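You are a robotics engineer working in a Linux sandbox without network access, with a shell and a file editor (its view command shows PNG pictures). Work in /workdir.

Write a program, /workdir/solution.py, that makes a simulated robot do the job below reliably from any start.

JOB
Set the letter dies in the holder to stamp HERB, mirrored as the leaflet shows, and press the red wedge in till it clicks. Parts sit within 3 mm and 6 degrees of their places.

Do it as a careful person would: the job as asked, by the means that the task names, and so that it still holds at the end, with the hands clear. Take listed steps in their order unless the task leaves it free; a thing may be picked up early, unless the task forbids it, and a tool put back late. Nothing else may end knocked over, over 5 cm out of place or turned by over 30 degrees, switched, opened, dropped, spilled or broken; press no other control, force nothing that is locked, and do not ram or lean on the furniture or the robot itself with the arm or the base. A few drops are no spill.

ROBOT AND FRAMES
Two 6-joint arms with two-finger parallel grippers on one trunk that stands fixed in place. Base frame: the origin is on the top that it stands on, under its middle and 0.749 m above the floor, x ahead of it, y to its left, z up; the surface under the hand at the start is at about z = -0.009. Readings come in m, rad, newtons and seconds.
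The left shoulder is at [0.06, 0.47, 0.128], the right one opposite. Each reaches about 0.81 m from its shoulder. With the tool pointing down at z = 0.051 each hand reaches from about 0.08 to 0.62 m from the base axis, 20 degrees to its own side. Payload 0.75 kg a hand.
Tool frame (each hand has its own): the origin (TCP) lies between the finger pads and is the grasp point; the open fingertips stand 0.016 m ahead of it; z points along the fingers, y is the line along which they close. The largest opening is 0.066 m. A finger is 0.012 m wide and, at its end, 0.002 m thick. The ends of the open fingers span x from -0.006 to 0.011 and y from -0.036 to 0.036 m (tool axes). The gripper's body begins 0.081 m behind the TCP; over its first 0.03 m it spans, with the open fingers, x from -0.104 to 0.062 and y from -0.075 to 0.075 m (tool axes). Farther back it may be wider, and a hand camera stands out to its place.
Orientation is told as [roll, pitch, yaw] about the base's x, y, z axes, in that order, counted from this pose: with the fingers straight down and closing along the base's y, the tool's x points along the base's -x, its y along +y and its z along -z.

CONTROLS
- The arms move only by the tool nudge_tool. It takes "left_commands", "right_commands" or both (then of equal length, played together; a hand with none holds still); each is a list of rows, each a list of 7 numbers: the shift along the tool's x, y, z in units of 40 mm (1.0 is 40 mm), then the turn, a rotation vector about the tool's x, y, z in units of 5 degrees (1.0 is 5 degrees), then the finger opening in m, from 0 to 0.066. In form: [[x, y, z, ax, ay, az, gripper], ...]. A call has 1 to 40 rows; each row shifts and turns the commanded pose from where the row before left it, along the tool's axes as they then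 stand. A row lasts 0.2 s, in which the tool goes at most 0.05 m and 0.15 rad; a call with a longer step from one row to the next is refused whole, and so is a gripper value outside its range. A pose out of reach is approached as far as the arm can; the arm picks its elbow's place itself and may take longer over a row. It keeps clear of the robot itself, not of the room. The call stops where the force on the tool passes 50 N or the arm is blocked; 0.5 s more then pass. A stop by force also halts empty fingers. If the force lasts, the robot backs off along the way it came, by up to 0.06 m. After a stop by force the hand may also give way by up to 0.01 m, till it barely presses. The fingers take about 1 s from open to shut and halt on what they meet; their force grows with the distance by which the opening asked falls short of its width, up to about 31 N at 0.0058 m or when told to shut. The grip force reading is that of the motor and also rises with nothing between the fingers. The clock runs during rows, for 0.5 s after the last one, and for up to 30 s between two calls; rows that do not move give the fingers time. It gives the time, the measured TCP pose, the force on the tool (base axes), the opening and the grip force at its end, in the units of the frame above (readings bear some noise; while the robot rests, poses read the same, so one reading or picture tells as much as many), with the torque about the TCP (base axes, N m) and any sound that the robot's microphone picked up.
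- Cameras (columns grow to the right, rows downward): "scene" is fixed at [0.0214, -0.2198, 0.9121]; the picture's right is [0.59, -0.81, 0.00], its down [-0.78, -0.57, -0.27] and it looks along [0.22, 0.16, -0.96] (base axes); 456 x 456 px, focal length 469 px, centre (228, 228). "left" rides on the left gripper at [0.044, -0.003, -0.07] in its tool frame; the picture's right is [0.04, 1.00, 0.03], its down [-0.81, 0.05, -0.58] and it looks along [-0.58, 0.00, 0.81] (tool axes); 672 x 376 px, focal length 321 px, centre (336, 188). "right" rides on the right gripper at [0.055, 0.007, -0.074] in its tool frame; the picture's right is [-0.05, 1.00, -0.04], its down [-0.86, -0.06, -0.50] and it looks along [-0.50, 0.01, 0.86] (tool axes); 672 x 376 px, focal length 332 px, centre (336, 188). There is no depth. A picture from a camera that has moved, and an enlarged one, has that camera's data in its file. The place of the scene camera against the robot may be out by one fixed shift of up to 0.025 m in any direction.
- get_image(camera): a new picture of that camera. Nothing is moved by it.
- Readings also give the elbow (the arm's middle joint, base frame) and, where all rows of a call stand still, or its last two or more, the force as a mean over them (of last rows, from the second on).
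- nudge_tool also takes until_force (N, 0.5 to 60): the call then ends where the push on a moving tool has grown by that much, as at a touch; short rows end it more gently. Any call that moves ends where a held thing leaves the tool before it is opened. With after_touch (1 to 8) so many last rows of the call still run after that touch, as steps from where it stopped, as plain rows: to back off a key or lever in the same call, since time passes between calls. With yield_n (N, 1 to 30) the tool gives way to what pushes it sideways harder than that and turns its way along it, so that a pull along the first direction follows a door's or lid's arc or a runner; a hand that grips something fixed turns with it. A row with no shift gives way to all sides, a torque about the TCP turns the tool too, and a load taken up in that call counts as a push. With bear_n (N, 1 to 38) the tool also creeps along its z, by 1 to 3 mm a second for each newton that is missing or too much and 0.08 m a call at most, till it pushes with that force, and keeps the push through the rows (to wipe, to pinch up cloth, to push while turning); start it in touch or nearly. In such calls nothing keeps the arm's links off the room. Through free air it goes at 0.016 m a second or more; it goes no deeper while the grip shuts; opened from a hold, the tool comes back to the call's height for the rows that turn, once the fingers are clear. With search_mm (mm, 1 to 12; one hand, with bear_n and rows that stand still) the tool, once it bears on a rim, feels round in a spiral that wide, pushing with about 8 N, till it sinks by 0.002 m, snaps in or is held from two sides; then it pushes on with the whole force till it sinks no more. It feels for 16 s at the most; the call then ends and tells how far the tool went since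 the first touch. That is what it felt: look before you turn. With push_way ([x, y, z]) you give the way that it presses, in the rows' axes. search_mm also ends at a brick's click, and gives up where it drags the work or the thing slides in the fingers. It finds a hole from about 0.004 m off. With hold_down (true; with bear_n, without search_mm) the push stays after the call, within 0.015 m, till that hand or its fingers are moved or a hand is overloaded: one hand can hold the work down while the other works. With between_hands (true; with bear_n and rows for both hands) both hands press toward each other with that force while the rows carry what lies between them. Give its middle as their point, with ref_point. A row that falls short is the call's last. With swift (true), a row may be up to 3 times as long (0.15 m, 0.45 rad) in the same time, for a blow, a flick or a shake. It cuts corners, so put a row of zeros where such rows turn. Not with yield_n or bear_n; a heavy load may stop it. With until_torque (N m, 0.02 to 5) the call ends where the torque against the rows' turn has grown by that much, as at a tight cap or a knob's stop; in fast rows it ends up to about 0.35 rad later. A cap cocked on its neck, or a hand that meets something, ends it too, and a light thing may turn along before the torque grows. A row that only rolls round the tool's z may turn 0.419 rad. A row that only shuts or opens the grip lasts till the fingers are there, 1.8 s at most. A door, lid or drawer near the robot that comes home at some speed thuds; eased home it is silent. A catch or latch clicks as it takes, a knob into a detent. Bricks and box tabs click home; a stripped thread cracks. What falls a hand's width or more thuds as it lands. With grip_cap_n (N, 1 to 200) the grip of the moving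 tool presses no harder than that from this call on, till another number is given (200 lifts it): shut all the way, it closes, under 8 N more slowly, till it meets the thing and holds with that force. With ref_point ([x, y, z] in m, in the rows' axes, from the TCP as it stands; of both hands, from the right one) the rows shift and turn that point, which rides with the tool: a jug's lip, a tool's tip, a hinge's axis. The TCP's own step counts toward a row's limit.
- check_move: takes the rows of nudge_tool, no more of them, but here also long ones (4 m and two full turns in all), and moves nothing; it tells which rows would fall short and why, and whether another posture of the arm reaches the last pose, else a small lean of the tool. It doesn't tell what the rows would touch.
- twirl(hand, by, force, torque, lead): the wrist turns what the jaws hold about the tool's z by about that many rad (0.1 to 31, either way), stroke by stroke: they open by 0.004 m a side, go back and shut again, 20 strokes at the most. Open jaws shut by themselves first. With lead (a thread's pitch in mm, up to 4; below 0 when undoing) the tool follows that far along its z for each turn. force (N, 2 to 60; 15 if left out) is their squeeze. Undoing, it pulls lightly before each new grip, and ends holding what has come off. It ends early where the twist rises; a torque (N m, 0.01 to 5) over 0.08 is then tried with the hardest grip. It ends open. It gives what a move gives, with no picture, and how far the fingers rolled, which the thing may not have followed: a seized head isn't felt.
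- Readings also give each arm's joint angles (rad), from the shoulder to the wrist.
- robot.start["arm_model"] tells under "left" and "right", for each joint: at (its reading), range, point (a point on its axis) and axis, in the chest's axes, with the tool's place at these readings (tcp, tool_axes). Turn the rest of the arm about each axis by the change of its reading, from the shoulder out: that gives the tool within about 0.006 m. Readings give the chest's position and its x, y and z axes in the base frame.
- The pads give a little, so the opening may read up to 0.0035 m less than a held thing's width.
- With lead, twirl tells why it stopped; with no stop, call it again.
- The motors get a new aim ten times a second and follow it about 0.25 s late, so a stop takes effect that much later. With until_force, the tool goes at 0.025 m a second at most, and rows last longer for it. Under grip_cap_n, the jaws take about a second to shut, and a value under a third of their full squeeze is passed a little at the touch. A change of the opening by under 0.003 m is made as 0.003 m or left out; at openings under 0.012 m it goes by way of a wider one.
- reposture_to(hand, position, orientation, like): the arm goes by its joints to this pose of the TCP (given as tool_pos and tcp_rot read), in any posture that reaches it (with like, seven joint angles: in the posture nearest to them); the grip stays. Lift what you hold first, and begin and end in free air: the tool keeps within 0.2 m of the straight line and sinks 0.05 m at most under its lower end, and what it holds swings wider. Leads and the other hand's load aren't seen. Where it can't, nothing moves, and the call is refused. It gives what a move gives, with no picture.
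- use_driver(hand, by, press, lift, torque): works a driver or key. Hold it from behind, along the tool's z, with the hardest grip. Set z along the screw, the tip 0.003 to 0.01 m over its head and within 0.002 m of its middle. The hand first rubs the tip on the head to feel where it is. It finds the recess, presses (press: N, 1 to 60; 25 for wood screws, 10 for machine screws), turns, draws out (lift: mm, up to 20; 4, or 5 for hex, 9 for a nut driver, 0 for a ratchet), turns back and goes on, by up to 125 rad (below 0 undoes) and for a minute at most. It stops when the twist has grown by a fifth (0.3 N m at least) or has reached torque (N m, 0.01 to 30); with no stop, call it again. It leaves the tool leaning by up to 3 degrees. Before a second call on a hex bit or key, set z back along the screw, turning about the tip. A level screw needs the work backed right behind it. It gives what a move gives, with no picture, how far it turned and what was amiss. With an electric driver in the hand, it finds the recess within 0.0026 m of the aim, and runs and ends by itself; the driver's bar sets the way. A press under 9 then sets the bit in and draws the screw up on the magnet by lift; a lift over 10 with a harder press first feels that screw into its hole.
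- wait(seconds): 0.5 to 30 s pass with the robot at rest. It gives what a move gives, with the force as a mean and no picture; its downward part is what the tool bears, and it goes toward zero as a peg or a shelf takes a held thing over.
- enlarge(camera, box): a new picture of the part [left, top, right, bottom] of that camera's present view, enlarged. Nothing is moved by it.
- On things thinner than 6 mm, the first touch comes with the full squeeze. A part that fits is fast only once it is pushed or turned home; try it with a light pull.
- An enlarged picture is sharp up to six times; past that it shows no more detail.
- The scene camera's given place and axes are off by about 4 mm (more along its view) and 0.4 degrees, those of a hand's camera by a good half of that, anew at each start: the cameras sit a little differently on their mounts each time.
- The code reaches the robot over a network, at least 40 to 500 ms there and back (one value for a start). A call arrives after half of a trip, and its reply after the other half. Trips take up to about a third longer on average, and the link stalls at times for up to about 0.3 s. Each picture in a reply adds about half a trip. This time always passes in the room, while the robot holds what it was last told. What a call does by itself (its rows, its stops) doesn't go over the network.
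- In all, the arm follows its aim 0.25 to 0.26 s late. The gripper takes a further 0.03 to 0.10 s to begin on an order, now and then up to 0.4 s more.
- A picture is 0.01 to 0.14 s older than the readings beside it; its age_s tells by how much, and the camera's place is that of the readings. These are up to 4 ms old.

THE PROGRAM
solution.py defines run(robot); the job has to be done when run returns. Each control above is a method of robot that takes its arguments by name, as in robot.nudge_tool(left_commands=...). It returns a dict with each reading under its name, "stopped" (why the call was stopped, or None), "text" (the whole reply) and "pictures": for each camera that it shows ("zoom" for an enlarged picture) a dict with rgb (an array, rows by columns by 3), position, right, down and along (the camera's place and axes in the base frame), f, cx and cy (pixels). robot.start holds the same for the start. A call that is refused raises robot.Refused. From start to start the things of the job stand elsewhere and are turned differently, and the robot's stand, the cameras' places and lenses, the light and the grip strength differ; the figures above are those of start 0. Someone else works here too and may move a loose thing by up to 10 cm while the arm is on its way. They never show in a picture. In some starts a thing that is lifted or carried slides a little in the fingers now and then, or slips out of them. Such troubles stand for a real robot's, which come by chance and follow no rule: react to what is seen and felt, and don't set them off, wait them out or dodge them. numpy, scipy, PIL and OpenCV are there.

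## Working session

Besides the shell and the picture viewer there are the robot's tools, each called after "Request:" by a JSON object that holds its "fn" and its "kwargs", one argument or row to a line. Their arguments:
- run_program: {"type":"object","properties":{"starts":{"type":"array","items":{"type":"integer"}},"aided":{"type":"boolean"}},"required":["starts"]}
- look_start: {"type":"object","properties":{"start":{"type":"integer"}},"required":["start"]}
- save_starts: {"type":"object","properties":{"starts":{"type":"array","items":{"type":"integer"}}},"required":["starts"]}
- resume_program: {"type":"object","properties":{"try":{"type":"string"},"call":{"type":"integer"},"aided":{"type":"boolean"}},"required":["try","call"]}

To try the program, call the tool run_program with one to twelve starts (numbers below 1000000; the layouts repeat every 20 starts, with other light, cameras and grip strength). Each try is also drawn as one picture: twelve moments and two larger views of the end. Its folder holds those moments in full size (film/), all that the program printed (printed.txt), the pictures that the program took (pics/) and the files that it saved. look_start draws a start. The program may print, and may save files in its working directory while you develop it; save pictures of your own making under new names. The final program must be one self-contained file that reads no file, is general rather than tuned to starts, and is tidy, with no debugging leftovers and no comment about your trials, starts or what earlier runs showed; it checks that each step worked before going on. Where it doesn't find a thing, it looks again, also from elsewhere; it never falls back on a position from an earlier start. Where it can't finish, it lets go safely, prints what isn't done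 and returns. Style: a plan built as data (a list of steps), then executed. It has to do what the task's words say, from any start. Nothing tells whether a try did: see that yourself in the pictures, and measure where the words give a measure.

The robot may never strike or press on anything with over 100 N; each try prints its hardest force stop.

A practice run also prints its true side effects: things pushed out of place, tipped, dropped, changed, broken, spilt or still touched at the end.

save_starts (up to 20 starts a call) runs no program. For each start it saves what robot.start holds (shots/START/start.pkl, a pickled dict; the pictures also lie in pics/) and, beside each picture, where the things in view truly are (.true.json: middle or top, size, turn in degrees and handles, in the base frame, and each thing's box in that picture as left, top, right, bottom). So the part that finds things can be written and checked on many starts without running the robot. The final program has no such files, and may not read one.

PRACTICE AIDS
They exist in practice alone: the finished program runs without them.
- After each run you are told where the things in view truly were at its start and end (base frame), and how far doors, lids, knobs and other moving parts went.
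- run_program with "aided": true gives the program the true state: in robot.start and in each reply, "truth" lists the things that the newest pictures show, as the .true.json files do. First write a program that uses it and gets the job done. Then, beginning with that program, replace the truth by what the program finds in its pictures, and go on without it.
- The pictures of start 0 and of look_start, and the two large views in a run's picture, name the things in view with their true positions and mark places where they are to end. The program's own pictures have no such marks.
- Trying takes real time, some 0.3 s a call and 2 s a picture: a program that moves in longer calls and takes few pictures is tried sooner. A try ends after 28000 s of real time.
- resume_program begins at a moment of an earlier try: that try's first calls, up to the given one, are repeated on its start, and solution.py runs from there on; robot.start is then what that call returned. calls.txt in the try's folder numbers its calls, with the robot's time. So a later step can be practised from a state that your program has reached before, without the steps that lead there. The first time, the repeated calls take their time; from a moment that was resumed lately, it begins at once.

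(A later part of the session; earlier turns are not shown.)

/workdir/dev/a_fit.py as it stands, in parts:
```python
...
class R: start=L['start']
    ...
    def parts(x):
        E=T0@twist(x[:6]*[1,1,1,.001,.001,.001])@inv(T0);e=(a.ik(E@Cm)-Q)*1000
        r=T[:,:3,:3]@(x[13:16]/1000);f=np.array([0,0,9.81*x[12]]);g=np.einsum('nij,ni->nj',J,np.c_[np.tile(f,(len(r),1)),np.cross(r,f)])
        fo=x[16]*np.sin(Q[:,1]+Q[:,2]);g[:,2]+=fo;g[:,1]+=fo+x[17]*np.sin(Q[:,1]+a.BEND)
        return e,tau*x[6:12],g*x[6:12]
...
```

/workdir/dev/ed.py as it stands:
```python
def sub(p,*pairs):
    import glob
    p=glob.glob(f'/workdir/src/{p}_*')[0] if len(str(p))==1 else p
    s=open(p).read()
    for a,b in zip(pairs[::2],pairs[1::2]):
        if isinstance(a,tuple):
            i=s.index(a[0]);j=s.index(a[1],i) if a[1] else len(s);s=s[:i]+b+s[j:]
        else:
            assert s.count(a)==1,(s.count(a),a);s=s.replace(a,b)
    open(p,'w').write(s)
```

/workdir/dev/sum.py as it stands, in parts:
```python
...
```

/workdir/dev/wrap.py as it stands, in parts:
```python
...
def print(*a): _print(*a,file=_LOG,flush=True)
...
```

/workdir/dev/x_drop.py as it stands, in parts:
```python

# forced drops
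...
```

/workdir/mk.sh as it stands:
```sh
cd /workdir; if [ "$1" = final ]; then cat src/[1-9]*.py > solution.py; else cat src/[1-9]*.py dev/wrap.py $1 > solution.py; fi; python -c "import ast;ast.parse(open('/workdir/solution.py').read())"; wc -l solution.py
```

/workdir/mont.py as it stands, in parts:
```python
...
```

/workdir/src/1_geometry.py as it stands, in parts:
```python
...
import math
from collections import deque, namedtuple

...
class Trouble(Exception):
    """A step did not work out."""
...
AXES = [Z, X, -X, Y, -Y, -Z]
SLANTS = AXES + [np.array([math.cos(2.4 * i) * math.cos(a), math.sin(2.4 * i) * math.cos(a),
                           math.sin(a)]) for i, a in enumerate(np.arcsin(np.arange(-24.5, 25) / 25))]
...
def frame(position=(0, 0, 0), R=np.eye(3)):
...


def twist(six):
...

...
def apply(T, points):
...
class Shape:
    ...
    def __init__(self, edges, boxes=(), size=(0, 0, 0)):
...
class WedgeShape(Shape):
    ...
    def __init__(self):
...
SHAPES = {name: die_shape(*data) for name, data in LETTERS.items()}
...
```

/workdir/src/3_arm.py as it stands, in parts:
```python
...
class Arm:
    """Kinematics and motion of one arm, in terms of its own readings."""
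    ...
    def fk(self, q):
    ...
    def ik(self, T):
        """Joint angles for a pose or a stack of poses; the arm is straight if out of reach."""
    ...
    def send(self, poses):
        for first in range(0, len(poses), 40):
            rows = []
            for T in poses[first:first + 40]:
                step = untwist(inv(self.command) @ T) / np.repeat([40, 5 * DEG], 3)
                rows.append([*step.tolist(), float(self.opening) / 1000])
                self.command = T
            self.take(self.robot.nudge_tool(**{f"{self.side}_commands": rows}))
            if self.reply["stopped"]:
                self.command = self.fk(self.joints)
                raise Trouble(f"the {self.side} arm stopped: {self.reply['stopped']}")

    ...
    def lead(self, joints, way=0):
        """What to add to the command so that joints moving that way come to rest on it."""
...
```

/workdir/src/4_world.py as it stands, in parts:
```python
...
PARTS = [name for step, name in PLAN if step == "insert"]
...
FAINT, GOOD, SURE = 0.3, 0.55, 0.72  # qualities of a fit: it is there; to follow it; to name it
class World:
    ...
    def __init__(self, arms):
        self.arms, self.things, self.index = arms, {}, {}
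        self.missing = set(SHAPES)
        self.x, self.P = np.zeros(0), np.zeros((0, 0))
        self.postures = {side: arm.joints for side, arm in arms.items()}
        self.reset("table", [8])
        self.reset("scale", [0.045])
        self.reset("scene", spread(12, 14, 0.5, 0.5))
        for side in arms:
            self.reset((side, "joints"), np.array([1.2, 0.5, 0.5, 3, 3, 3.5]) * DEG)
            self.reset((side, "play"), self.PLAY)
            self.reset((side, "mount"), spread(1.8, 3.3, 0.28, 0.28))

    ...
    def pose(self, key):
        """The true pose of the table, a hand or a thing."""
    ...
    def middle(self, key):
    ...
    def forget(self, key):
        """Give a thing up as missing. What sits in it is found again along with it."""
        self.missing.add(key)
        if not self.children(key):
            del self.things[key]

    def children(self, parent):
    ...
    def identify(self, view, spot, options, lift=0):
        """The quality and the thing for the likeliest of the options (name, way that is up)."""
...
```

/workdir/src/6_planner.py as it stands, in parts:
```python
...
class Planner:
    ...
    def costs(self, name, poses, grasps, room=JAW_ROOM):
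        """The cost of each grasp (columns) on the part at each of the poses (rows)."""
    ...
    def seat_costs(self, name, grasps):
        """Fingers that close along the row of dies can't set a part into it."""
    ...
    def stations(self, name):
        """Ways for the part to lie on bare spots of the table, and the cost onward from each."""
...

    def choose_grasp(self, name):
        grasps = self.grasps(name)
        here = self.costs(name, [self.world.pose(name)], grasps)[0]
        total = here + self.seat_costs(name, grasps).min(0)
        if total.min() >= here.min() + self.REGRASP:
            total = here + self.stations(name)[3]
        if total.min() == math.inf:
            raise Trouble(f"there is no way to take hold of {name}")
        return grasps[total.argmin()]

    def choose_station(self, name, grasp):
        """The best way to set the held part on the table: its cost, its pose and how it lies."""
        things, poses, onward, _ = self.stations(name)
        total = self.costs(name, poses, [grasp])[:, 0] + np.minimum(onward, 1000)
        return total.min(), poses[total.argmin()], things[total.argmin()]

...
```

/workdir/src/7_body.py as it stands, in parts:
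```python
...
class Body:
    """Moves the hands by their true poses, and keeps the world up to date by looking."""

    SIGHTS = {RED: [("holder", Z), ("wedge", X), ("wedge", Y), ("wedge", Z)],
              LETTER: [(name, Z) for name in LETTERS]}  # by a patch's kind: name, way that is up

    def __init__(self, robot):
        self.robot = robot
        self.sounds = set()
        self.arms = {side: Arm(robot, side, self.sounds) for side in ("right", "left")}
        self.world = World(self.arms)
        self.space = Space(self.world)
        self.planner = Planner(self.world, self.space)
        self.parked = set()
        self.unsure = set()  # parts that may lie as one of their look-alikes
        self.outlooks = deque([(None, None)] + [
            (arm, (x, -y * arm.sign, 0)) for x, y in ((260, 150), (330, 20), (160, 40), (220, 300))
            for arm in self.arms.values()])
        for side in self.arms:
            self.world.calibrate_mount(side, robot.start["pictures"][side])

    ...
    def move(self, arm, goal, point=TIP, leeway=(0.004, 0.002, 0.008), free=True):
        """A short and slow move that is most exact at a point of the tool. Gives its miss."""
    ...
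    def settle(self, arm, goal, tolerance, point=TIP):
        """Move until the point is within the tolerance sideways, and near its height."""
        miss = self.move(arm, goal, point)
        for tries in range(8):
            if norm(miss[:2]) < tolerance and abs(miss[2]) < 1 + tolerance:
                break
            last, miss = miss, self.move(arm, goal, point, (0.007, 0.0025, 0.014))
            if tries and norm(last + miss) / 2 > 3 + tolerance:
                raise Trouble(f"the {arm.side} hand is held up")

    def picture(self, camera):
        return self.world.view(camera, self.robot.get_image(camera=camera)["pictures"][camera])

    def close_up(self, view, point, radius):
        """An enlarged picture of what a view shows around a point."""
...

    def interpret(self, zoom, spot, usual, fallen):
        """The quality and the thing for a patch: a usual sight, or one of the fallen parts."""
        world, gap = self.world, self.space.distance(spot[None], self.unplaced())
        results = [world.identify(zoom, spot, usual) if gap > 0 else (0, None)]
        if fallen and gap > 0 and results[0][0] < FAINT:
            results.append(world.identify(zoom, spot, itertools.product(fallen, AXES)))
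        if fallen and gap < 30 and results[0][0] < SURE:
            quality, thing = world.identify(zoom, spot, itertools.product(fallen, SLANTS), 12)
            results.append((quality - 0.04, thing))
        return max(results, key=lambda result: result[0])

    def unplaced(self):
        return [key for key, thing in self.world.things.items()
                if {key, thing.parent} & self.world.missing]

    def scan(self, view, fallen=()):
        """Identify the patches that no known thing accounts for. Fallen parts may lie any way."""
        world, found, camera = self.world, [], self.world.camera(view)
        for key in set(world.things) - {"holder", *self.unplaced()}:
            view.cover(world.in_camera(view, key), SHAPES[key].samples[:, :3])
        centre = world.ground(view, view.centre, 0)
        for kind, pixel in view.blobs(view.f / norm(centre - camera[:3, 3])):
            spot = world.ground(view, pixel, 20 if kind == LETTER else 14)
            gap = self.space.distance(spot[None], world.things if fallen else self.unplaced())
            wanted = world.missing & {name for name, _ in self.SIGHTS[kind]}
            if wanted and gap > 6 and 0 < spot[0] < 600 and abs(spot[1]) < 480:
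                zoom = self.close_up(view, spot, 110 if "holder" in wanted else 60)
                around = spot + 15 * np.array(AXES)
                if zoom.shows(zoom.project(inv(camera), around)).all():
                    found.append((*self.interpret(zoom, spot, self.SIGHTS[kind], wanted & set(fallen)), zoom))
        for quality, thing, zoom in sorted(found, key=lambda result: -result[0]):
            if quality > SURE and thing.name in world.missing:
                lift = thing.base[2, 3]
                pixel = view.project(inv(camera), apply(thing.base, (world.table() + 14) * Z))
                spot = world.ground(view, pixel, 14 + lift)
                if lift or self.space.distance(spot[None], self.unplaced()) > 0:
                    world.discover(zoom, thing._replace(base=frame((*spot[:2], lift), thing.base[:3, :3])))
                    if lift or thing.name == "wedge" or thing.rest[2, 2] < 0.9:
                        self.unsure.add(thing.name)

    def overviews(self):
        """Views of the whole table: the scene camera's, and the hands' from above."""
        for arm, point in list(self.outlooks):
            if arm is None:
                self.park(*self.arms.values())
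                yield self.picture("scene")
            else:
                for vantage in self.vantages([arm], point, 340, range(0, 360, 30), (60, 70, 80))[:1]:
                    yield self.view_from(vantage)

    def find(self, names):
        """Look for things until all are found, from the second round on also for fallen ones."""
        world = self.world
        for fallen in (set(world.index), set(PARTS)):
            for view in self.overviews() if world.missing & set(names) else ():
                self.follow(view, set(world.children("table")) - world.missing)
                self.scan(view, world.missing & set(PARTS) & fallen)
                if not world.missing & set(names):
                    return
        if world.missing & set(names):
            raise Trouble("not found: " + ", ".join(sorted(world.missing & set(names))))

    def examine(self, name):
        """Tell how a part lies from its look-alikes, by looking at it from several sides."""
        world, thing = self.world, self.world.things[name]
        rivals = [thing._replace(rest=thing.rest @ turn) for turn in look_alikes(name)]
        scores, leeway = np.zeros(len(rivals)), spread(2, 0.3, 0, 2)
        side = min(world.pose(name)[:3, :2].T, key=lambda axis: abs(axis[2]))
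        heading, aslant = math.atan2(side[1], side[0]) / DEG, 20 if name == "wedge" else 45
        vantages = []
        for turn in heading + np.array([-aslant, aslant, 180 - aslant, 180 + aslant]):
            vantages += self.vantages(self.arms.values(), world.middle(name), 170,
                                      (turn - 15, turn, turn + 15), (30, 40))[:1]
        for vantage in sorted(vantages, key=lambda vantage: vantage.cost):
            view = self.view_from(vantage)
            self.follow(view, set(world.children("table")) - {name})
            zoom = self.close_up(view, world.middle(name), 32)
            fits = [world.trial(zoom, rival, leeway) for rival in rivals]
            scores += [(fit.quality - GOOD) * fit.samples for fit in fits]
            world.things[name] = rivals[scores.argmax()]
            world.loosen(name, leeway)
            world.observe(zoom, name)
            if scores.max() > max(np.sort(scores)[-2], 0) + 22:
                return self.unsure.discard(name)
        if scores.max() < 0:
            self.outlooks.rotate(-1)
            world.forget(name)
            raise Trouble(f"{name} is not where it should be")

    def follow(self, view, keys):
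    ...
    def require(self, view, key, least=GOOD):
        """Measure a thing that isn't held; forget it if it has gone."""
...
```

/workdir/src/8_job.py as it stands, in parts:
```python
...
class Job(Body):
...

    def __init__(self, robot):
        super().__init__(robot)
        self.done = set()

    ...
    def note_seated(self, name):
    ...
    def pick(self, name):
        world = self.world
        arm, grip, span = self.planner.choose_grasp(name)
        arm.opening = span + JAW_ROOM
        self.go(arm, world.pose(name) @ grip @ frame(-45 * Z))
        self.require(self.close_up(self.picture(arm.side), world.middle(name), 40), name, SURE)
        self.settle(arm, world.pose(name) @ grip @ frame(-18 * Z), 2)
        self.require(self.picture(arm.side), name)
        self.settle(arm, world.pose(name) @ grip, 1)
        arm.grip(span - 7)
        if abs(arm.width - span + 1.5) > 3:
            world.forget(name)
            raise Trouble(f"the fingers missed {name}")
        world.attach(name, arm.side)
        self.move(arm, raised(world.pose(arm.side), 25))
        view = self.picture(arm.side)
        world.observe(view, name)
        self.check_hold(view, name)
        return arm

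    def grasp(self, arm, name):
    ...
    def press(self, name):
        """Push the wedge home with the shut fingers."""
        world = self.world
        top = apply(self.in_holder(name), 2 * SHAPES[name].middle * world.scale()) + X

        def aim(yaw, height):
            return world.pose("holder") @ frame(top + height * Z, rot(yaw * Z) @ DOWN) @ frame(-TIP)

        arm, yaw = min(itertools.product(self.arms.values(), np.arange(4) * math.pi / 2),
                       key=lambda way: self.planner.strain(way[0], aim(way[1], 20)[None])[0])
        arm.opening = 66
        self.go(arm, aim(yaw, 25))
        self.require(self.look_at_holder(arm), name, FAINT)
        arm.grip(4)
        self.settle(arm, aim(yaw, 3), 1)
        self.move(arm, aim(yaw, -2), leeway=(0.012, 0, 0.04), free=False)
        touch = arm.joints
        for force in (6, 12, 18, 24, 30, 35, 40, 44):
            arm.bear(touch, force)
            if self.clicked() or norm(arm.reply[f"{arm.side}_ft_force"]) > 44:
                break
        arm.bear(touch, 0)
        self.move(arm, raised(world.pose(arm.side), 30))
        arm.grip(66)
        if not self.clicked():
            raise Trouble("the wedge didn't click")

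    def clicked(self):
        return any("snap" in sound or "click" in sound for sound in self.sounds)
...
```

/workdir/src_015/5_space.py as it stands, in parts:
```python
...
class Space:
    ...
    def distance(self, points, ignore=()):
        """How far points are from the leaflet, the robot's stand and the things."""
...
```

```bash
cd /workdir && cat > dev/t5.py <<'E'
exec(open('/workdir/dev/lib.py').read())
for run in ['015_start10','015_start13','015_start4','015_start7','015_start9','016_start30','020_start35']:
    L=pickle.load(open(f'/workdir/runs/{run}/data.pkl','rb'))
    class R: start=L['start']
    arms={h:Arm(R,h,set()) for h in('left','right')}
    stops=[i+1 for i,(k,kw,o) in enumerate(L['calls']) if o.get('stopped')]
    n0=stops[0];M=[m for m in L['moves'] if m[0]==n0][0];side=M[1];a=arms[side]
    print(run,n0,side,'rows',len(M[4]),L['calls'][n0-1][2]['stopped'][:20],'lag at stop (last cmd - q)',1000*(M[4][-1]-M[5]),'sag',1000*a.lead(M[5]))
    # rigid offset from the later free moves
    def res(ms,d):
        out=[]
        for n,s,who,q0,cmds,q,F in ms:
            c=a.ik(twist(d)@a.fk(cmds[-1]));way=np.sign(cmds[-1]-cmds[max(0,len(cmds)-4)])
            out.append((c-q-a.lead(q,way))/np.array([2,4,3,1,1,1]))
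        return np.concatenate(out)
    from scipy.optimize import least_squares
    for lab,ms in (('before',[m for m in L['moves'] if m[1]==side and m[0]<n0 and m[2][0]=='travel']),('after',[m for m in L['moves'] if m[1]==side and m[0]>n0 and m[2][0]=='travel'])):
        d=least_squares(lambda d:1000*res(ms,d),np.zeros(6),x_scale=[1,1,1,.003,.003,.003]).x
        print('   ',lab,len(ms),'true cmd - q at stop',1000*(a.ik(twist(d)@a.fk(M[5]))-M[5]))
E
python dev/t5.py
```

```text
015_start10 39 right rows 8 stopped in row 8 (ri lag at stop (last cmd - q) [  0.04 -43.24 -14.78  -6.61  -2.86   1.33] sag [  0.   -24.3  -11.08   0.09   0.31   0.  ]
    before 6 true cmd - q at stop [ 0.67  0.84  9.16  4.61 -3.15 -1.52]
    after 25 true cmd - q at stop [ -0.12 -21.3   -5.09  -4.26  -1.46  -0.06]
015_start13 201 right rows 8 stopped in row 8 (ri lag at stop (last cmd - q) [  1.84 -30.63 -16.3   -1.6    6.73   2.91] sag [  0.   -18.8   -9.97  -0.33   0.26   0.  ]
    before 11 true cmd - q at stop [-1.87  1.15  4.52 -1.81 -1.95  0.66]
    after 21 true cmd - q at stop [ -1.01 -16.96  -4.91  -2.38   4.45   0.09]
015_start4 203 left rows 30 stopped in row 19 (l lag at stop (last cmd - q) [-123.44   10.79  317.93  902.24 -289.09 -257.66] sag [  0.   -19.6  -11.36   1.91  -1.08   0.  ]
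    before 10 true cmd - q at stop [-1.25 -0.92  3.22 -3.57 -2.    2.18]
    after 1 true cmd - q at stop [ 10.24 -16.95 -13.41  -6.6   -0.25  12.72]
015_start7 98 left rows 8 stopped in row 8 (le lag at stop (last cmd - q) [ -2.07 -32.79 -24.66   1.26   3.72  -5.78] sag [  0.   -25.35 -12.05  -1.65  -1.22   0.  ]
    before 5 true cmd - q at stop [-1.62 -1.56  2.75  0.4  -0.37  0.45]
    after 4 true cmd - q at stop [ -2.28 -20.67 -10.99  -1.52   2.21   1.08]
015_start9 89 left rows 9 stopped in row 9 (le lag at stop (last cmd - q) [ -0.76 -21.39 -16.55   3.49  -0.71  -4.41] sag [  0.   -17.15  -9.74  -0.35   0.25   0.  ]
    before 8 true cmd - q at stop [ 1.14 -5.62  2.78 -4.04 -1.92  4.73]
    after 27 true cmd - q at stop [ -2.52 -13.35  -8.3   -1.39  -0.35  -1.64]
016_start30 65 right rows 16 stopped in row 6 (ri lag at stop (last cmd - q) [ 309.11 -118.52  237.52 -325.47 -347.22 1281.83] sag [  0.   -19.42 -10.85   1.64  -0.08   0.  ]
    before 7 true cmd - q at stop [-2.54  3.99  0.71  0.66  0.56 -0.3 ]
    after 28 true cmd - q at stop [  1.27 -16.13  -5.51   2.92   0.45  -1.19]
020_start35 67 right rows 8 stopped in row 8 (ri lag at stop (last cmd - q) [ -3.19 -29.96 -16.71  -1.32  -6.52  -4.74] sag [  0.   -19.21 -10.64  -1.    -1.05   0.  ]
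    before 5 true cmd - q at stop [ 0.11  1.29  2.08  1.39  0.06 -0.49]
    after 22 true cmd - q at stop [  0.25 -20.31  -2.04  -3.09  -7.3    4.13]
```

```bash
cd /workdir && cp -r src src_020 && cat > /tmp/e.py <<'E'
exec(open('/workdir/dev/ed.py').read())
sub(3,"self.command = self.fk(self.joints)\n                raise","self.command = self.fk(self.joints + self.lead(self.joints))\n                raise")
sub(1,"from collections import deque, namedtuple","from collections import Counter, namedtuple")
sub(4,"        self.missing = set(SHAPES)\n","        self.missing, self.losses = set(SHAPES), Counter()\n",
 "        self.missing.add(key)\n","        self.missing.add(key)\n        self.losses[key] += 1\n")
sub(7,("        self.outlooks = deque(","        for side in self.arms:"),"",
 ("    def overviews(self):","            if arm is None:"),
'''    def overviews(self, first):
        """Views of the whole table: the scene camera's, and the hands' from above."""
        outlooks = [(None, None)] + [(arm, (x, -y * arm.sign, 0))
                                     for x, y in self.OUTLOOKS for arm in self.arms.values()]
        for arm, point in outlooks[first:] + outlooks[:first]:
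''',
 "    def __init__(self, robot):\n        self.robot = robot\n","    OUTLOOKS = [(260, 150), (330, 20), (160, 40), (220, 300)]  # ahead, and to the arm's side\n\n    def __init__(self, robot):\n        self.robot = robot\n",
 "way that is up\n\n    OUTLOOKS","way that is up\n    OUTLOOKS",
 ("    def find(self, names):","                self.follow(view, set(world.children(\"table\")) - world.missing)"),
'''    def find(self, names):
        """Look for things until all are found, from the second round on also for fallen ones.
        The search for a thing that is lost again and again begins somewhere else each time."""
        world = self.world
        first = max(0, *(world.losses[name] - 1 for name in names))
        for fallen in (set(world.index), set(PARTS)):
            for view in self.overviews(first) if world.missing & set(names) else ():
''',
 "            self.outlooks.rotate(-1)\n","",
 ("        miss = self.move(arm, goal, point)\n","    def picture("),
'''        miss = self.move(arm, goal, point)
        for tries in range(8):
            if norm(miss[:2]) < tolerance and abs(miss[2]) < 1 + tolerance:
                break
            last, miss = miss, self.move(arm, goal, point, (0.007, 0.0025, 0.014))
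            if tries and norm(miss) > 3 + tolerance and norm(miss - last) < 2.5:
                raise Trouble(f"the {arm.side} hand is held up")

''',
 ("        if fallen and gap < 30 and results[0][0] < SURE:","        return max(results, key"),
'''        for lift, reach in ((12, 30), (38, 10)):
            if fallen and gap < reach and max(quality for quality, _ in results) < SURE + 0.1:
                quality, thing = world.identify(zoom, spot, itertools.product(fallen, SLANTS), lift)
                results.append((quality - 0.04, thing))
''')
sub(6,("    def choose_grasp(self, name):","    def choose_station("),
'''    def choose_grasp(self, name):
        """The best grasp on the part as it lies; a shallow one where there is no room else."""
        for shallow in (frame(), frame(-7 * Z)):
            grasps = [grasp._replace(pose=grasp.pose @ shallow) for grasp in self.grasps(name)]
            here = self.costs(name, [self.world.pose(name)], grasps)[0]
            total = here + self.seat_costs(name, grasps).min(0)
            if total.min() >= here.min() + self.REGRASP:
                total = here + self.stations(name)[3]
            if total.min() < math.inf:
                return grasps[total.argmin()]
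        self.world.forget(name)
        raise Trouble(f"there is no way to take hold of {name}")

''')
sub(8,'''            raise Trouble("the wedge didn't click")
''','''            raise Trouble("the wedge didn't click")
        self.note_seated(name)
''')
E
python /tmp/e.py && grep -n "identify" runs/019_start3/log.txt | tail -50 | cut -c1-100 | awk '$5>0.6'
```

```text
606:  = identify R 0.68 [333.0  -5.6] up[-1.0  0.0  0.0]
607:  = identify R 0.76 [319.4 -10.8] up[ 0.0 -0.4 -0.9]
708:  = identify E 0.66 [320.7  87.8] up[-0.0  1.0  0.0]
709:  = identify E 0.70 [331.9  90.4] up[1.0 0.0 0.0]
719:  = identify E 0.69 [314.3  78.6] up[-0.6 -0.8 -0.2]
721:  = identify E 0.66 [330.4 -22.9] up[-0.7  0.3 -0.6]
733:  = identify E 0.91 [314.4  61.2] up[-0.0  0.0 -1.0]
734:  = identify E 0.92 [318.5  60.9] up[ 1.0  0.1 -0.1]
749:  = identify E 0.69 [285.3  13.4] up[ 0.5 -0.3 -0.8]
752:  = identify E 0.74 [330.1  64.3] up[0.6 0.6 0.5]
760:  = identify E 0.66 [309.2  73.9] up[-0.6 -0.1 -0.8]
791:  = identify E 0.65 [321.2  87.1] up[-0.0  1.0  0.0]
792:  = identify E 0.73 [330.9  89.0] up[-1.0  0.0  0.0]
802:  = identify E 0.67 [308.3  78.2] up[ 0.7 -0.7 -0.3]
804:  = identify E 0.72 [330.9 -24.3] up[-0.7  0.3 -0.6]
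816:  = identify E 0.91 [314.2  60.9] up[-0.0  0.0 -1.0]
817:  = identify E 0.91 [318.4  60.6] up[ 1.0  0.1 -0.1]
824:  = identify E 0.65 [307.0  62.6] up[-0.4  0.9  0.1]
833:  = identify E 0.70 [285.7  12.8] up[ 0.5 -0.3 -0.8]
836:  = identify E 0.68 [332.3  69.0] up[ 0.7 -0.7 -0.3]
844:  = identify E 0.66 [309.1  76.0] up[-0.5  0.7 -0.4]
```

```bash
cd /workdir && sed -n 725,745p runs/019_start3/log.txt | cut -c1-170; grep -n "FORCED" runs/019_start3/log.txt; grep -n -m3 -B22 "Trouble: B is not" runs/019_start3/log.txt | cut -c1-150 | grep -v "travel<park"
```

```text
   382 fit r S 0.67 [-0.0  0.1  0.2 -0.0 -0.0  0.1] 
   382 fit r H 0.93 [-0.3 -0.1  0.1 -0.0  0.1  0.1] 
   382 fit r wedge 0.95 [ 0.1  0.1  0.3 -0.0  0.0 -0.0] 
>> scan []
  = identify L -0.11 [340.4  -2.3] up[0.0 0.0 1.0]
  = identify E 0.48 [325.3  -5.3] up[1.0 0.0 0.0]
  = identify E 0.59 [336.7 -14.2] up[-0.4  0.9  0.1]
  = identify L 0.26 [314.4  61.2] up[0.0 0.0 1.0]
  = identify E 0.91 [314.4  61.2] up[-0.0  0.0 -1.0]
  = identify E 0.92 [318.5  60.9] up[ 1.0  0.1 -0.1]
385 r travel<park 18 F [ 2.0  0.6 -2.3] w65.9   [ 278.2 -469.2  208.2] 
386 l travel<view_from 19 F [-2.0  2.6 -4.5] w65.9   [281.1 125.3 213.5] 
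   387 fit l holder 0.89 [ 0.3  0.5 -0.5  0.0 -0.1  0.1] 
   387 fit l H 0.77 [ 0.0  0.1 -0.0 -0.0 -0.0  0.1] 
   387 fit l wedge 0.86 [-0.1 -0.2  0.0 -0.2  0.1  0.1] 
>> scan []
388 l travel<park 18 F [ 3.7 -1.5  0.7] w65.9   [279.0 469.9 206.3] 
389 r travel<view_from 24 F [-1.2 -6.5 -4.3] w65.9   [ 167.5 -164.9  205.0] 
   390 fit r holder 0.64 [-0.3 -0.5  0.0 -0.0  0.0  0.0] 
   390 fit r A 0.62 [ 0.2  0.4  0.1 -0.0  0.0 -0.2] 
   390 fit r S 0.57 [-0.1  0.1  0.3  0.0 -0.0 -0.1] 
60:FORCED DROP B  TRUE mid[10.4  0.4 -0.7] -90.0 64
583:FORCED DROP R  TRUE mid[32.7  1.7  5.2] -180.0 30
686:FORCED DROP E  TRUE mid[-26.5  -5.6  29.2] -180.0 0
75-   44 fit s L 0.63 [-1.6 -3.7  3.5  0.0  0.0  0.1] 
76-   44 fit s wedge 0.86 [-0.5 -0.4 -0.1  0.5 -0.1  0.0] 
77->> scan []
78-  = identify A -0.06 [314.3  30.8] up[0.0 0.0 1.0]
79-  = identify B 0.68 [324.2  14.9] up[-1.0  0.0  0.0]
80-  = identify B 0.95 [315.3  26.1] up[-0.8 -0.1  0.5]
81-  = identify B 0.74 [311.0  42.9] up[ 0.6 -0.5  0.6]
82-   46 fit s B 0.95 [ 4.7 -1.7 -0.1  4.8  3.2  2.3] 
83->> examine ['B']
84-47 r travel<view_from 22 F [1.7 1.4 3.5] w65.9   [294.8 -24.2  60.5] 
85-   48 fit r holder 0.81 [ 0.3  0.2  1.0  0.1 -0.4 -0.1] 
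86-   49 fit r B 0.96 [-6.6  4.1 -0.8  1.0  1.7 -0.2] 
88-51 l travel<view_from 21 F [ 1.0 -0.3  3.7] w65.9   [293.3  66.6  69.3] 
89-   52 fit l holder 0.89 [-0.4 -0.2  0.2 -0.2  0.3  0.0] 
90-   53 fit l B 0.83 [-0.4  0.1 -0.1 -1.1  0.7  0.6] 
91->> pick ['B']
92-  = choose_grasp left y[-0.0 -1.0 -0.0] z[ 0.9  0.0 -0.5]
93-54 l travel<pick 30 F [ 0.5 -1.6  2.9] w41.0   [314.9  27.7  72.6] 
94-   56 fit l B 0.65 [ 0.1  0.2 -0.9  0.9  0.1 -0.6] 
95-!! TROUBLE in pick B is not where it should be
96-!! TROUBLE in insert B is not where it should be
97:Trouble: B is not where it should be
--
123-  = identify B 0.95 [314.9  25.8] up[-0.8 -0.1  0.5]
124-  = identify L -0.09 [297.7 -12.2] up[0.0 0.0 1.0]
125-  = identify B 0.50 [313.7 -23.8] up[-0.0  0.0 -1.0]
126-  = identify B 0.93 [317.1  12.1] up[-0.8 -0.1  0.5]
127-   65 fit r B 0.95 [-5.1 -3.1  0.0 -2.3  4.5  6.8] 
128->> examine ['B']
129-66 r travel<view_from 16 F [-0.6 -0.3  2.4] w65.9   [301.2 -32.0  68.5] 
130-   67 fit r holder 0.85 [-0.2 -0.2  0.1 -0.1 -0.2 -0.0] 
131-   67 fit r R 0.85 [-0.0 -0.2 -0.7 -0.1 -0.1  0.5] 
132-   67 fit r S 0.55 [-1.4  0.0  1.2 -0.1 -0.1 -0.1] 
133-   67 fit r wedge 0.64 [-0.1 -0.0 -0.2 -0.3  0.2 -0.0] 
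134-   68 fit r B 0.92 [ 0.8  1.5 -0.1 -0.3  1.1 -1.3] 
136-70 l travel<view_from 21 F [0.2 0.3 3.1] w65.9   [290.6  67.4  73.3] 
137-   71 fit l holder 0.90 [-0.1 -0.5  0.2 -0.1  0.1  0.0] 
138-   72 fit l B 0.81 [ 1.4  1.3  0.0 -1.4 -0.4  2.1] 
139->> pick ['B']
140-  = choose_grasp left y[-0.0 -1.0 -0.0] z[ 0.9  0.0 -0.5]
141-73 l travel<pick 28 F [ 0.0 -2.0  1.8] w42.1   [316.3  26.9  71.4] 
142-   75 fit l B 0.64 [ 0.4  0.5 -1.7  1.3  0.3 -0.7] 
143-!! TROUBLE in pick B is not where it should be
144-!! TROUBLE in insert B is not where it should be
145:Trouble: B is not where it should be
--
172-  = identify B 0.95 [314.7  29.3] up[ 0.9 -0.1  0.4]
173-  = identify L -0.06 [311.8 -11.5] up[0.0 0.0 1.0]
174-  = identify B 0.51 [319.4  -1.2] up[-1.0  0.0  0.0]
175-  = identify B 0.81 [311.1  -3.6] up[ 0.3 -0.7 -0.6]
176-   85 fit r B 0.95 [ 4.1  5.2 -0.2  2.5  6.1 -3.3] 
177->> examine ['B']
178-86 r travel<view_from 16 F [0.0 0.5 3.4] w65.9   [303.5 -28.3  70.5] 
179-   87 fit r holder 0.85 [ 0.2 -0.0  0.0 -0.1 -0.1 -0.0] 
180-   87 fit r R 0.88 [-0.1  0.0 -0.2 -0.1 -0.1  0.1] 
181-   87 fit r S 0.51 [-1.3  0.1  1.2 -0.1 -0.1 -0.0] 
182-   87 fit r wedge 0.69 [ 0.0  0.0 -0.2 -0.1  0.1 -0.0] 
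183-   88 fit r B 0.94 [ 0.9 -1.0  3.2 -0.3 -1.3  1.3] 
185-90 l travel<view_from 21 F [0.6 1.4 2.5] w65.9   [289.8  68.7  75.5] 
186-   91 fit l holder 0.89 [ 0.1 -0.2  0.1 -0.0  0.0  0.0] 
187-   92 fit l B 0.90 [ 2.8  0.2  3.2 -0.3  0.8  1.2] 
188->> pick ['B']
189-  = choose_grasp left y[-0.0 -1.0 -0.0] z[ 0.9  0.0 -0.5]
190-93 l travel<pick 30 F [ 0.1 -1.8  2.7] w42.1   [317.2  24.6  71.7] 
191-   95 fit l B 0.64 [-0.9  2.0 -2.0  0.5 -0.4  0.3] 
192-!! TROUBLE in pick B is not where it should be
193-!! TROUBLE in insert B is not where it should be
194:Trouble: B is not where it should be
```

```bash
cd /workdir && cat > /tmp/e.py <<'E'
exec(open('/workdir/dev/ed.py').read())
sub(7,("    def interpret(self","    def scan("),
'''    def unplaced(self):
        return [key for key, thing in self.world.things.items()
                if {key, thing.parent} & self.world.missing]

    def gap(self, spot):
        return self.space.distance(spot[None], self.unplaced())[0]

    def interpret(self, zoom, spot, usual, fallen):
        """The quality and the thing for a patch: a usual sight, or one of the fallen parts."""
        def on_table(options):
            if self.gap(spot) > 0:
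                quality, thing = self.world.identify(zoom, spot, options)
                if self.gap(apply(thing.base, spot[2] * Z)) > 0:
                    return quality, thing
            return 0, None

        results = [on_table(usual)]
        if fallen and results[0][0] < FAINT:
            results.append(on_table(itertools.product(fallen, AXES)))
        if fallen and results[0][0] < SURE and self.gap(spot) < 30:
            quality, thing = self.world.identify(zoom, spot, itertools.product(fallen, SLANTS), 12)
            results.append((quality - 0.04, thing))
        return max(results, key=lambda result: result[0])

''',
"if lift or self.space.distance(spot[None], self.unplaced()) > 0:","if lift or self.gap(spot) > 0:")
sub(8,"        self.require(self.close_up(self.picture(arm.side), world.middle(name), 40), name, SURE)\n",
"        zoom = self.close_up(self.picture(arm.side), world.middle(name), 40)\n        self.require(zoom, name, SURE if world.losses[name] < 2 else GOOD)\n")
E
python /tmp/e.py && sh mk.sh dev/x_drop.py
```

```text
1628 solution.py
```

Request:
{"fn": "run_program", "kwargs": {
  "starts": [3,11,12,14,17],
  "aided": true
}}

```text
start 3: the program ran to its end; ended at 1081 s after 524 calls; force stops 0; side effects: none; picture: runs/021_start3/film.png
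truly, at the start (base frame, m): letter b die middle [0.23, -0.141, 0.007], turned -151.0 degrees; letter r die middle [0.166, 0.123, 0.007], turned 57.0 degrees; letter e die middle [0.283, -0.133, 0.007], turned 101.0 degrees; letter h die middle [0.136, -0.047, 0.007], turned 32.0 degrees; locking wedge middle [0.2, 0.023, 0.0], turned 13.0 degrees; die holder middle [0.31, 0.001, 0.007], turned -82.0 degrees; leaflet middle [0.487, -0.057, 0.128], turned -85.0 degrees; letter a die middle [0.228, 0.216, 0.008], turned -93.0 degrees; letter s die middle [0.278, 0.257, 0.007], turned 102.0 degrees; letter l die middle [0.238, -0.292, 0.006], turned -131.0 degrees; herb soap bar middle [0.411, 0.385, 0.012], turned -15.0 degrees
truly, at the end (base frame, m): letter b die middle [0.304, 0.036, 0.023], turned -81.0 degrees; letter r die middle [0.308, 0.018, 0.023], turned -81.0 degrees; letter e die middle [0.31, 0.0, 0.023], turned -81.0 degrees; letter h die middle [0.313, -0.018, 0.023], turned 99.0 degrees; locking wedge middle [0.316, -0.036, 0.021], turned 99.0 degrees; letter l die middle [0.238, -0.292, 0.006], turned -131.0 degrees; letter s die middle [0.278, 0.257, 0.007], turned 102.0 degrees; letter a die middle [0.228, 0.216, 0.008], turned -93.0 degrees

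start 11: the program ran to its end; ended at 1070 s after 469 calls; force stops 0; side effects: none; picture: runs/021_start11/film.png
truly, at the start (base frame, m): letter b die middle [0.138, 0.155, 0.007], turned -179.0 degrees; letter r die middle [0.283, -0.342, 0.007], turned 78.0 degrees; letter e die middle [0.198, -0.115, 0.007], turned -102.0 degrees; letter h die middle [0.103, 0.05, 0.007], turned -124.0 degrees; locking wedge middle [0.191, -0.002, 0.0], turned 17.0 degrees; die holder middle [0.281, -0.026, 0.006], turned -102.0 degrees; leaflet middle [0.482, -0.124, 0.13], turned -89.0 degrees; letter s die middle [0.272, 0.253, 0.008], turned 83.0 degrees; letter l die middle [0.317, -0.226, 0.008], turned -61.0 degrees; letter a die middle [0.168, 0.236, 0.007], turned -124.0 degrees; herb soap bar middle [0.439, 0.322, 0.011], turned -25.0 degrees
truly, at the end (base frame, m): letter b die middle [0.288, 0.009, 0.022], turned -102.0 degrees; letter r die middle [0.285, -0.008, 0.022], turned -102.0 degrees; letter e die middle [0.281, -0.025, 0.022], turned -102.0 degrees; letter h die middle [0.278, -0.042, 0.022], turned 78.0 degrees; locking wedge middle [0.274, -0.059, 0.02], turned -100.0 degrees; herb soap bar middle [0.439, 0.322, 0.011], turned -25.0 degrees; letter s die middle [0.272, 0.253, 0.008], turned 83.0 degrees; letter l die middle [0.317, -0.226, 0.008], turned -61.0 degrees; letter a die middle [0.168, 0.236, 0.007], turned -124.0 degrees; leaflet middle [0.482, -0.124, 0.13], turned -89.0 degrees

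start 12: the program ran to its end; ended at 924 s after 437 calls; force stops 0; side effects: none; picture: runs/021_start12/film.png
truly, at the start (base frame, m): letter b die middle [0.118, 0.007, 0.01], turned 145.0 degrees; letter r die middle [0.272, 0.015, 0.01], turned 93.0 degrees; letter e die middle [0.15, -0.132, 0.01], turned 94.0 degrees; letter h die middle [0.409, -0.027, 0.01], turned 116.0 degrees; locking wedge middle [0.45, -0.086, 0.004], turned -49.0 degrees; letter l die middle [0.35, -0.338, 0.012], turned -45.0 degrees; letter a die middle [0.298, 0.129, 0.01], turned -68.0 degrees; letter s die middle [0.375, 0.149, 0.011], turned 128.0 degrees; die holder middle [0.333, -0.095, 0.01], turned -87.0 degrees; herb soap bar middle [0.434, 0.309, 0.014], turned -26.0 degrees; leaflet middle [0.638, -0.129, 0.129], turned -72.0 degrees
truly, at the end (base frame, m): letter b die middle [0.331, -0.061, 0.025], turned -86.0 degrees; letter r die middle [0.333, -0.078, 0.025], turned -86.0 degrees; letter e die middle [0.333, -0.095, 0.025], turned -86.0 degrees; letter h die middle [0.335, -0.112, 0.025], turned -86.0 degrees; locking wedge middle [0.336, -0.129, 0.024], turned 93.0 degrees; letter l die middle [0.35, -0.338, 0.012], turned -45.0 degrees; letter s die middle [0.375, 0.149, 0.011], turned 128.0 degrees; letter a die middle [0.298, 0.129, 0.01], turned -68.0 degrees; die holder middle [0.334, -0.093, 0.01], turned -86.0 degrees

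start 14: the program ran to its end; ended at 1053 s after 489 calls; force stops 0; side effects: none; picture: runs/021_start14/film.png
truly, at the start (base frame, m): letter b die middle [0.091, -0.062, 0.01], turned 1.0 degrees; letter r die middle [0.304, -0.213, 0.01], turned -147.0 degrees; letter e die middle [0.143, 0.157, 0.01], turned 112.0 degrees; letter h die middle [0.17, 0.038, 0.01], turned 172.0 degrees; locking wedge middle [0.358, -0.285, 0.004], turned 44.0 degrees; leaflet middle [0.525, -0.065, 0.137], turned -95.0 degrees; die holder middle [0.279, -0.074, 0.01], turned -58.0 degrees; letter s die middle [0.276, 0.216, 0.011], turned 143.0 degrees; letter a die middle [0.167, 0.228, 0.012], turned -76.0 degrees; letter l die middle [0.198, -0.191, 0.011], turned -142.0 degrees; herb soap bar middle [0.469, 0.31, 0.014], turned -106.0 degrees
truly, at the end (base frame, m): letter b die middle [0.263, -0.045, 0.025], turned -58.0 degrees; letter r die middle [0.272, -0.059, 0.025], turned -58.0 degrees; letter e die middle [0.28, -0.073, 0.025], turned -58.0 degrees; letter h die middle [0.29, -0.088, 0.025], turned -58.0 degrees; locking wedge middle [0.299, -0.102, 0.023], turned -59.0 degrees; herb soap bar middle [0.469, 0.31, 0.014], turned -106.0 degrees; letter s die middle [0.276, 0.216, 0.011], turned 143.0 degrees; letter a die middle [0.167, 0.228, 0.012], turned -76.0 degrees; letter l die middle [0.198, -0.191, 0.011], turned -142.0 degrees

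start 17: the program ran to its end; ended at 932 s after 477 calls; force stops 0; side effects: none; picture: runs/021_start17/film.png
truly, at the start (base frame, m): letter b die middle [0.355, 0.027, 0.006], turned 3.0 degrees; letter r die middle [0.094, 0.217, 0.006], turned 172.0 degrees; letter e die middle [0.409, 0.17, 0.006], turned 21.0 degrees; letter h die middle [0.171, 0.039, 0.006], turned 0.0 degrees; locking wedge middle [0.328, -0.091, -0.001], turned -119.0 degrees; die holder middle [0.286, 0.027, 0.006], turned -88.0 degrees; leaflet middle [0.568, 0.004, 0.115], turned -89.0 degrees; letter s die middle [0.388, 0.239, 0.005], turned 115.0 degrees; letter l die middle [0.258, -0.256, 0.006], turned -40.0 degrees; letter a die middle [0.223, 0.313, 0.005], turned -142.0 degrees; herb soap bar middle [0.452, 0.31, 0.011], turned -138.0 degrees
truly, at the end (base frame, m): letter b die middle [0.284, 0.063, 0.022], turned -88.0 degrees; letter r die middle [0.285, 0.044, 0.022], turned -88.0 degrees; letter e die middle [0.286, 0.026, 0.022], turned -88.0 degrees; letter h die middle [0.287, 0.007, 0.022], turned -88.0 degrees; locking wedge middle [0.287, -0.012, 0.021], turned -88.0 degrees; letter a die middle [0.223, 0.313, 0.005], turned -142.0 degrees; letter l die middle [0.258, -0.256, 0.006], turned -40.0 degrees; herb soap bar middle [0.452, 0.31, 0.011], turned -138.0 degrees; letter s die middle [0.388, 0.239, 0.005], turned 115.0 degrees
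```

```bash
cd /workdir && python dev/sum.py 021 | grep -v "forced drop"; sed -i 's/^HOLDER_SHARE=.*/HOLDER_SHARE=0.0/' dev/x_drop.py && sh mk.sh dev/x_drop.py
```

```text
021_start3 picks 18 feels B6 R6 E8 H6 w5 bears 2 ['snap'] ['cpu 151 scale 1.019']
     Trouble: B is not where it should be
     Trouble: R is not where it should be
     Trouble: E is not where it should be
     Trouble: E is not where it should be
     Trouble: H is not where it should be
021_start11 picks 15 feels B6 R14 E6 H8 w5 bears 5 ['snap'] ['cpu 104 scale 0.971']
     Trouble: B is not where it should be
     Trouble: wedge is not where it should be
021_start12 picks 16 feels B6 R6 E6 H8 w5 bears 6 ['snap'] ['cpu 93 scale 0.963']
021_start14 picks 17 feels B8 R6 E6 H6 w5 bears 5 ['snap'] ['cpu 146 scale 0.950']
     Trouble: there is no way to take hold of B
021_start17 picks 16 feels B6 R6 E7 H6 w5 bears 1 ['snap'] ['cpu 105 scale 1.055']
     Trouble: B is not where it should be
     Trouble: E is not where it should be
     Trouble: E is not where it should be
1628 solution.py
```

Request:
{"fn": "run_program", "kwargs": {
  "starts": [5,16,0,19,15],
  "aided": true
}}

```text
start 5: the program ran to its end; ended at 827 s after 380 calls; force stops 0; side effects: none; picture: runs/022_start5/film.png
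truly, at the start (base frame, m): letter b die middle [0.323, 0.08, 0.011], turned 152.0 degrees; letter r die middle [0.303, -0.16, 0.011], turned -59.0 degrees; letter e die middle [0.246, -0.115, 0.011], turned 54.0 degrees; letter h die middle [0.115, -0.116, 0.011], turned -79.0 degrees; locking wedge middle [0.391, -0.155, 0.004], turned 115.0 degrees; die holder middle [0.24, 0.054, 0.011], turned -67.0 degrees; leaflet middle [0.569, -0.002, 0.12], turned -90.0 degrees; letter s die middle [0.276, 0.209, 0.011], turned 88.0 degrees; letter l die middle [0.32, -0.213, 0.011], turned -99.0 degrees; letter a die middle [0.204, 0.186, 0.011], turned -91.0 degrees; herb soap bar middle [0.399, 0.411, 0.015], turned -21.0 degrees
truly, at the end (base frame, m): letter b die middle [0.226, 0.088, 0.027], turned -67.0 degrees; letter r die middle [0.233, 0.07, 0.027], turned -67.0 degrees; letter e die middle [0.241, 0.054, 0.027], turned -67.0 degrees; letter h die middle [0.248, 0.037, 0.027], turned 113.0 degrees; locking wedge middle [0.255, 0.019, 0.026], turned -68.0 degrees; herb soap bar middle [0.399, 0.411, 0.015], turned -21.0 degrees; letter l die middle [0.32, -0.213, 0.011], turned -99.0 degrees; letter s die middle [0.276, 0.209, 0.011], turned 88.0 degrees; letter a die middle [0.204, 0.186, 0.011], turned -91.0 degrees

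start 16: the program ran to its end; ended at 852 s after 438 calls; force stops 0; side effects: none; picture: runs/022_start16/film.png
truly, at the start (base frame, m): letter b die middle [0.448, -0.117, 0.01], turned -43.0 degrees; letter r die middle [0.142, -0.117, 0.01], turned 127.0 degrees; letter e die middle [0.263, -0.231, 0.01], turned -4.0 degrees; letter h die middle [0.344, -0.073, 0.01], turned -66.0 degrees; locking wedge middle [0.423, -0.257, 0.003], turned -170.0 degrees; die holder middle [0.272, -0.068, 0.009], turned -99.0 degrees; letter a die middle [0.295, 0.104, 0.01], turned -143.0 degrees; letter s die middle [0.404, 0.131, 0.011], turned 67.0 degrees; letter l die middle [0.229, -0.305, 0.01], turned -60.0 degrees; leaflet middle [0.585, -0.168, 0.132], turned -97.0 degrees; herb soap bar middle [0.531, 0.279, 0.014], turned -99.0 degrees
truly, at the end (base frame, m): letter b die middle [0.278, -0.033, 0.025], turned -98.0 degrees; letter r die middle [0.275, -0.05, 0.025], turned -98.0 degrees; letter e die middle [0.273, -0.067, 0.025], turned -98.0 degrees; letter h die middle [0.27, -0.084, 0.025], turned -98.0 degrees; locking wedge middle [0.268, -0.102, 0.023], turned -98.0 degrees; letter l die middle [0.229, -0.305, 0.01], turned -60.0 degrees; letter s die middle [0.404, 0.131, 0.011], turned 67.0 degrees; letter a die middle [0.295, 0.104, 0.01], turned -143.0 degrees; leaflet middle [0.585, -0.168, 0.132], turned -97.0 degrees

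start 0: the program ran to its end; ended at 960 s after 458 calls; force stops 0; side effects: none; picture: runs/022_start0/film.png
truly, at the start (base frame, m): letter b die middle [0.391, -0.002, 0.004], turned 110.0 degrees; letter r die middle [0.343, -0.083, 0.004], turned -47.0 degrees; letter e die middle [0.17, -0.24, 0.004], turned 66.0 degrees; letter h die middle [0.282, 0.045, 0.004], turned 161.0 degrees; locking wedge middle [0.365, -0.189, -0.002], turned -29.0 degrees; letter s die middle [0.374, 0.114, 0.006], turned 35.0 degrees; letter a die middle [0.24, 0.08, 0.005], turned -71.0 degrees; die holder middle [0.272, -0.072, 0.004], turned -89.0 degrees; letter l die middle [0.278, -0.303, 0.005], turned -108.0 degrees; leaflet middle [0.583, -0.142, 0.13], turned -97.0 degrees; herb soap bar middle [0.468, 0.234, 0.008], turned -91.0 degrees
truly, at the end (base frame, m): letter b die middle [0.272, -0.035, 0.018], turned -89.0 degrees; letter r die middle [0.273, -0.051, 0.018], turned -89.0 degrees; letter e die middle [0.272, -0.068, 0.018], turned -89.0 degrees; letter h die middle [0.273, -0.084, 0.018], turned 91.0 degrees; locking wedge middle [0.273, -0.102, 0.017], turned -89.0 degrees; letter l die middle [0.278, -0.303, 0.005], turned -108.0 degrees; herb soap bar middle [0.468, 0.234, 0.008], turned -91.0 degrees; letter s die middle [0.374, 0.114, 0.006], turned 35.0 degrees

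start 19: the program ran to its end; ended at 859 s after 454 calls; force stops 0; side effects: none; picture: runs/022_start19/film.png
truly, at the start (base frame, m): letter b die middle [0.41, 0.102, 0.01], turned -136.0 degrees; letter r die middle [0.41, -0.043, 0.01], turned -46.0 degrees; letter e die middle [0.235, 0.124, 0.01], turned 77.0 degrees; letter h die middle [0.163, -0.082, 0.01], turned -164.0 degrees; locking wedge middle [0.386, -0.013, 0.004], turned -127.0 degrees; letter s die middle [0.402, 0.196, 0.011], turned 128.0 degrees; letter l die middle [0.223, -0.187, 0.011], turned -50.0 degrees; die holder middle [0.281, -0.047, 0.01], turned -84.0 degrees; letter a die middle [0.25, 0.175, 0.011], turned -148.0 degrees; herb soap bar middle [0.545, 0.295, 0.014], turned -98.0 degrees; leaflet middle [0.596, -0.032, 0.141], turned -102.0 degrees
truly, at the end (base frame, m): letter b die middle [0.277, -0.015, 0.024], turned -83.0 degrees; letter r die middle [0.279, -0.031, 0.024], turned -83.0 degrees; letter e die middle [0.281, -0.047, 0.024], turned -83.0 degrees; letter h die middle [0.283, -0.063, 0.024], turned 97.0 degrees; locking wedge middle [0.285, -0.08, 0.023], turned -83.0 degrees; letter l die middle [0.223, -0.187, 0.011], turned -50.0 degrees; letter a die middle [0.25, 0.175, 0.011], turned -148.0 degrees; letter s die middle [0.402, 0.196, 0.011], turned 128.0 degrees; herb soap bar middle [0.545, 0.295, 0.014], turned -98.0 degrees

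start 15: the program ran to its end; ended at 818 s after 355 calls; force stops 0; side effects: none; picture: runs/022_start15/film.png
truly, at the start (base frame, m): letter b die middle [0.255, 0.086, 0.005], turned 139.0 degrees; letter r die middle [0.298, -0.074, 0.005], turned -150.0 degrees; letter e die middle [0.177, -0.188, 0.005], turned 111.0 degrees; letter h die middle [0.327, -0.009, 0.005], turned -20.0 degrees; locking wedge middle [0.093, -0.26, -0.002], turned 5.0 degrees; die holder middle [0.212, -0.048, 0.005], turned -98.0 degrees; leaflet middle [0.493, -0.052, 0.122], turned -102.0 degrees; letter s die middle [0.367, 0.157, 0.005], turned 22.0 degrees; letter a die middle [0.212, 0.222, 0.006], turned -105.0 degrees; letter l die middle [0.199, -0.238, 0.007], turned -68.0 degrees; herb soap bar middle [0.51, 0.235, 0.009], turned -120.0 degrees
truly, at the end (base frame, m): letter b die middle [0.218, -0.013, 0.019], turned -98.0 degrees; letter r die middle [0.216, -0.03, 0.019], turned -98.0 degrees; letter e die middle [0.213, -0.046, 0.019], turned -98.0 degrees; letter h die middle [0.211, -0.063, 0.019], turned 82.0 degrees; locking wedge middle [0.208, -0.08, 0.018], turned -98.0 degrees; letter l die middle [0.199, -0.238, 0.007], turned -68.0 degrees; letter a die middle [0.212, 0.222, 0.006], turned -105.0 degrees; letter s die middle [0.367, 0.157, 0.005], turned 22.0 degrees; herb soap bar middle [0.51, 0.235, 0.009], turned -120.0 degrees
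```

```bash
cd /workdir && python dev/sum.py 022 | grep -v "forced drop"; sh mk.sh; tail -3 solution.py; grep -c "FORCED" solution.py
```

```text
022_start0 picks 16 feels B6 R6 E8 H14 w7 bears 4 ['snap'] ['cpu 98 scale 0.936']
     Trouble: the right arm stopped: stopped in row 9 (right hand): the held thing left the tool; the commanded pose is now the measured one
     Trouble: H is not where it should be
022_start5 picks 14 feels B6 R6 E6 H6 w5 bears 2 ['snap'] ['cpu 72 scale 1.041']
     Trouble: R is not where it should be
022_start15 picks 11 feels B6 R6 E6 H6 w5 bears 6 ['snap'] ['cpu 85 scale 0.941']
     Trouble: R is not where it should be
022_start16 picks 16 feels B6 R6 E6 H6 w5 bears 3 ['snap'] ['cpu 79 scale 0.975']
     Trouble: B is not where it should be
     Trouble: B is not in the fingers as it should be
     Trouble: the right arm stopped: stopped in row 1 (left hand): the held thing left the tool; the commanded pose is now the measured one
     Trouble: the right arm stopped: stopped in row 7 (right hand): the held thing left the tool; the commanded pose is now the measured one
     Trouble: the right arm stopped: stopped in row 7 (right hand): the held thing left the tool; the commanded pose is now the measured one
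022_start19 picks 18 feels B6 R6 E6 H6 w5 bears 6 ['snap'] ['cpu 95 scale 0.918']
1601 solution.py
    w=_S['job'].world
    print('cpu',round(time.process_time()-t),'scale %.3f'%w.scale(),[w[h,'joints']/DEG for h in w.arms])
    pickle.dump(_L,open('data.pkl','wb'))
0
```

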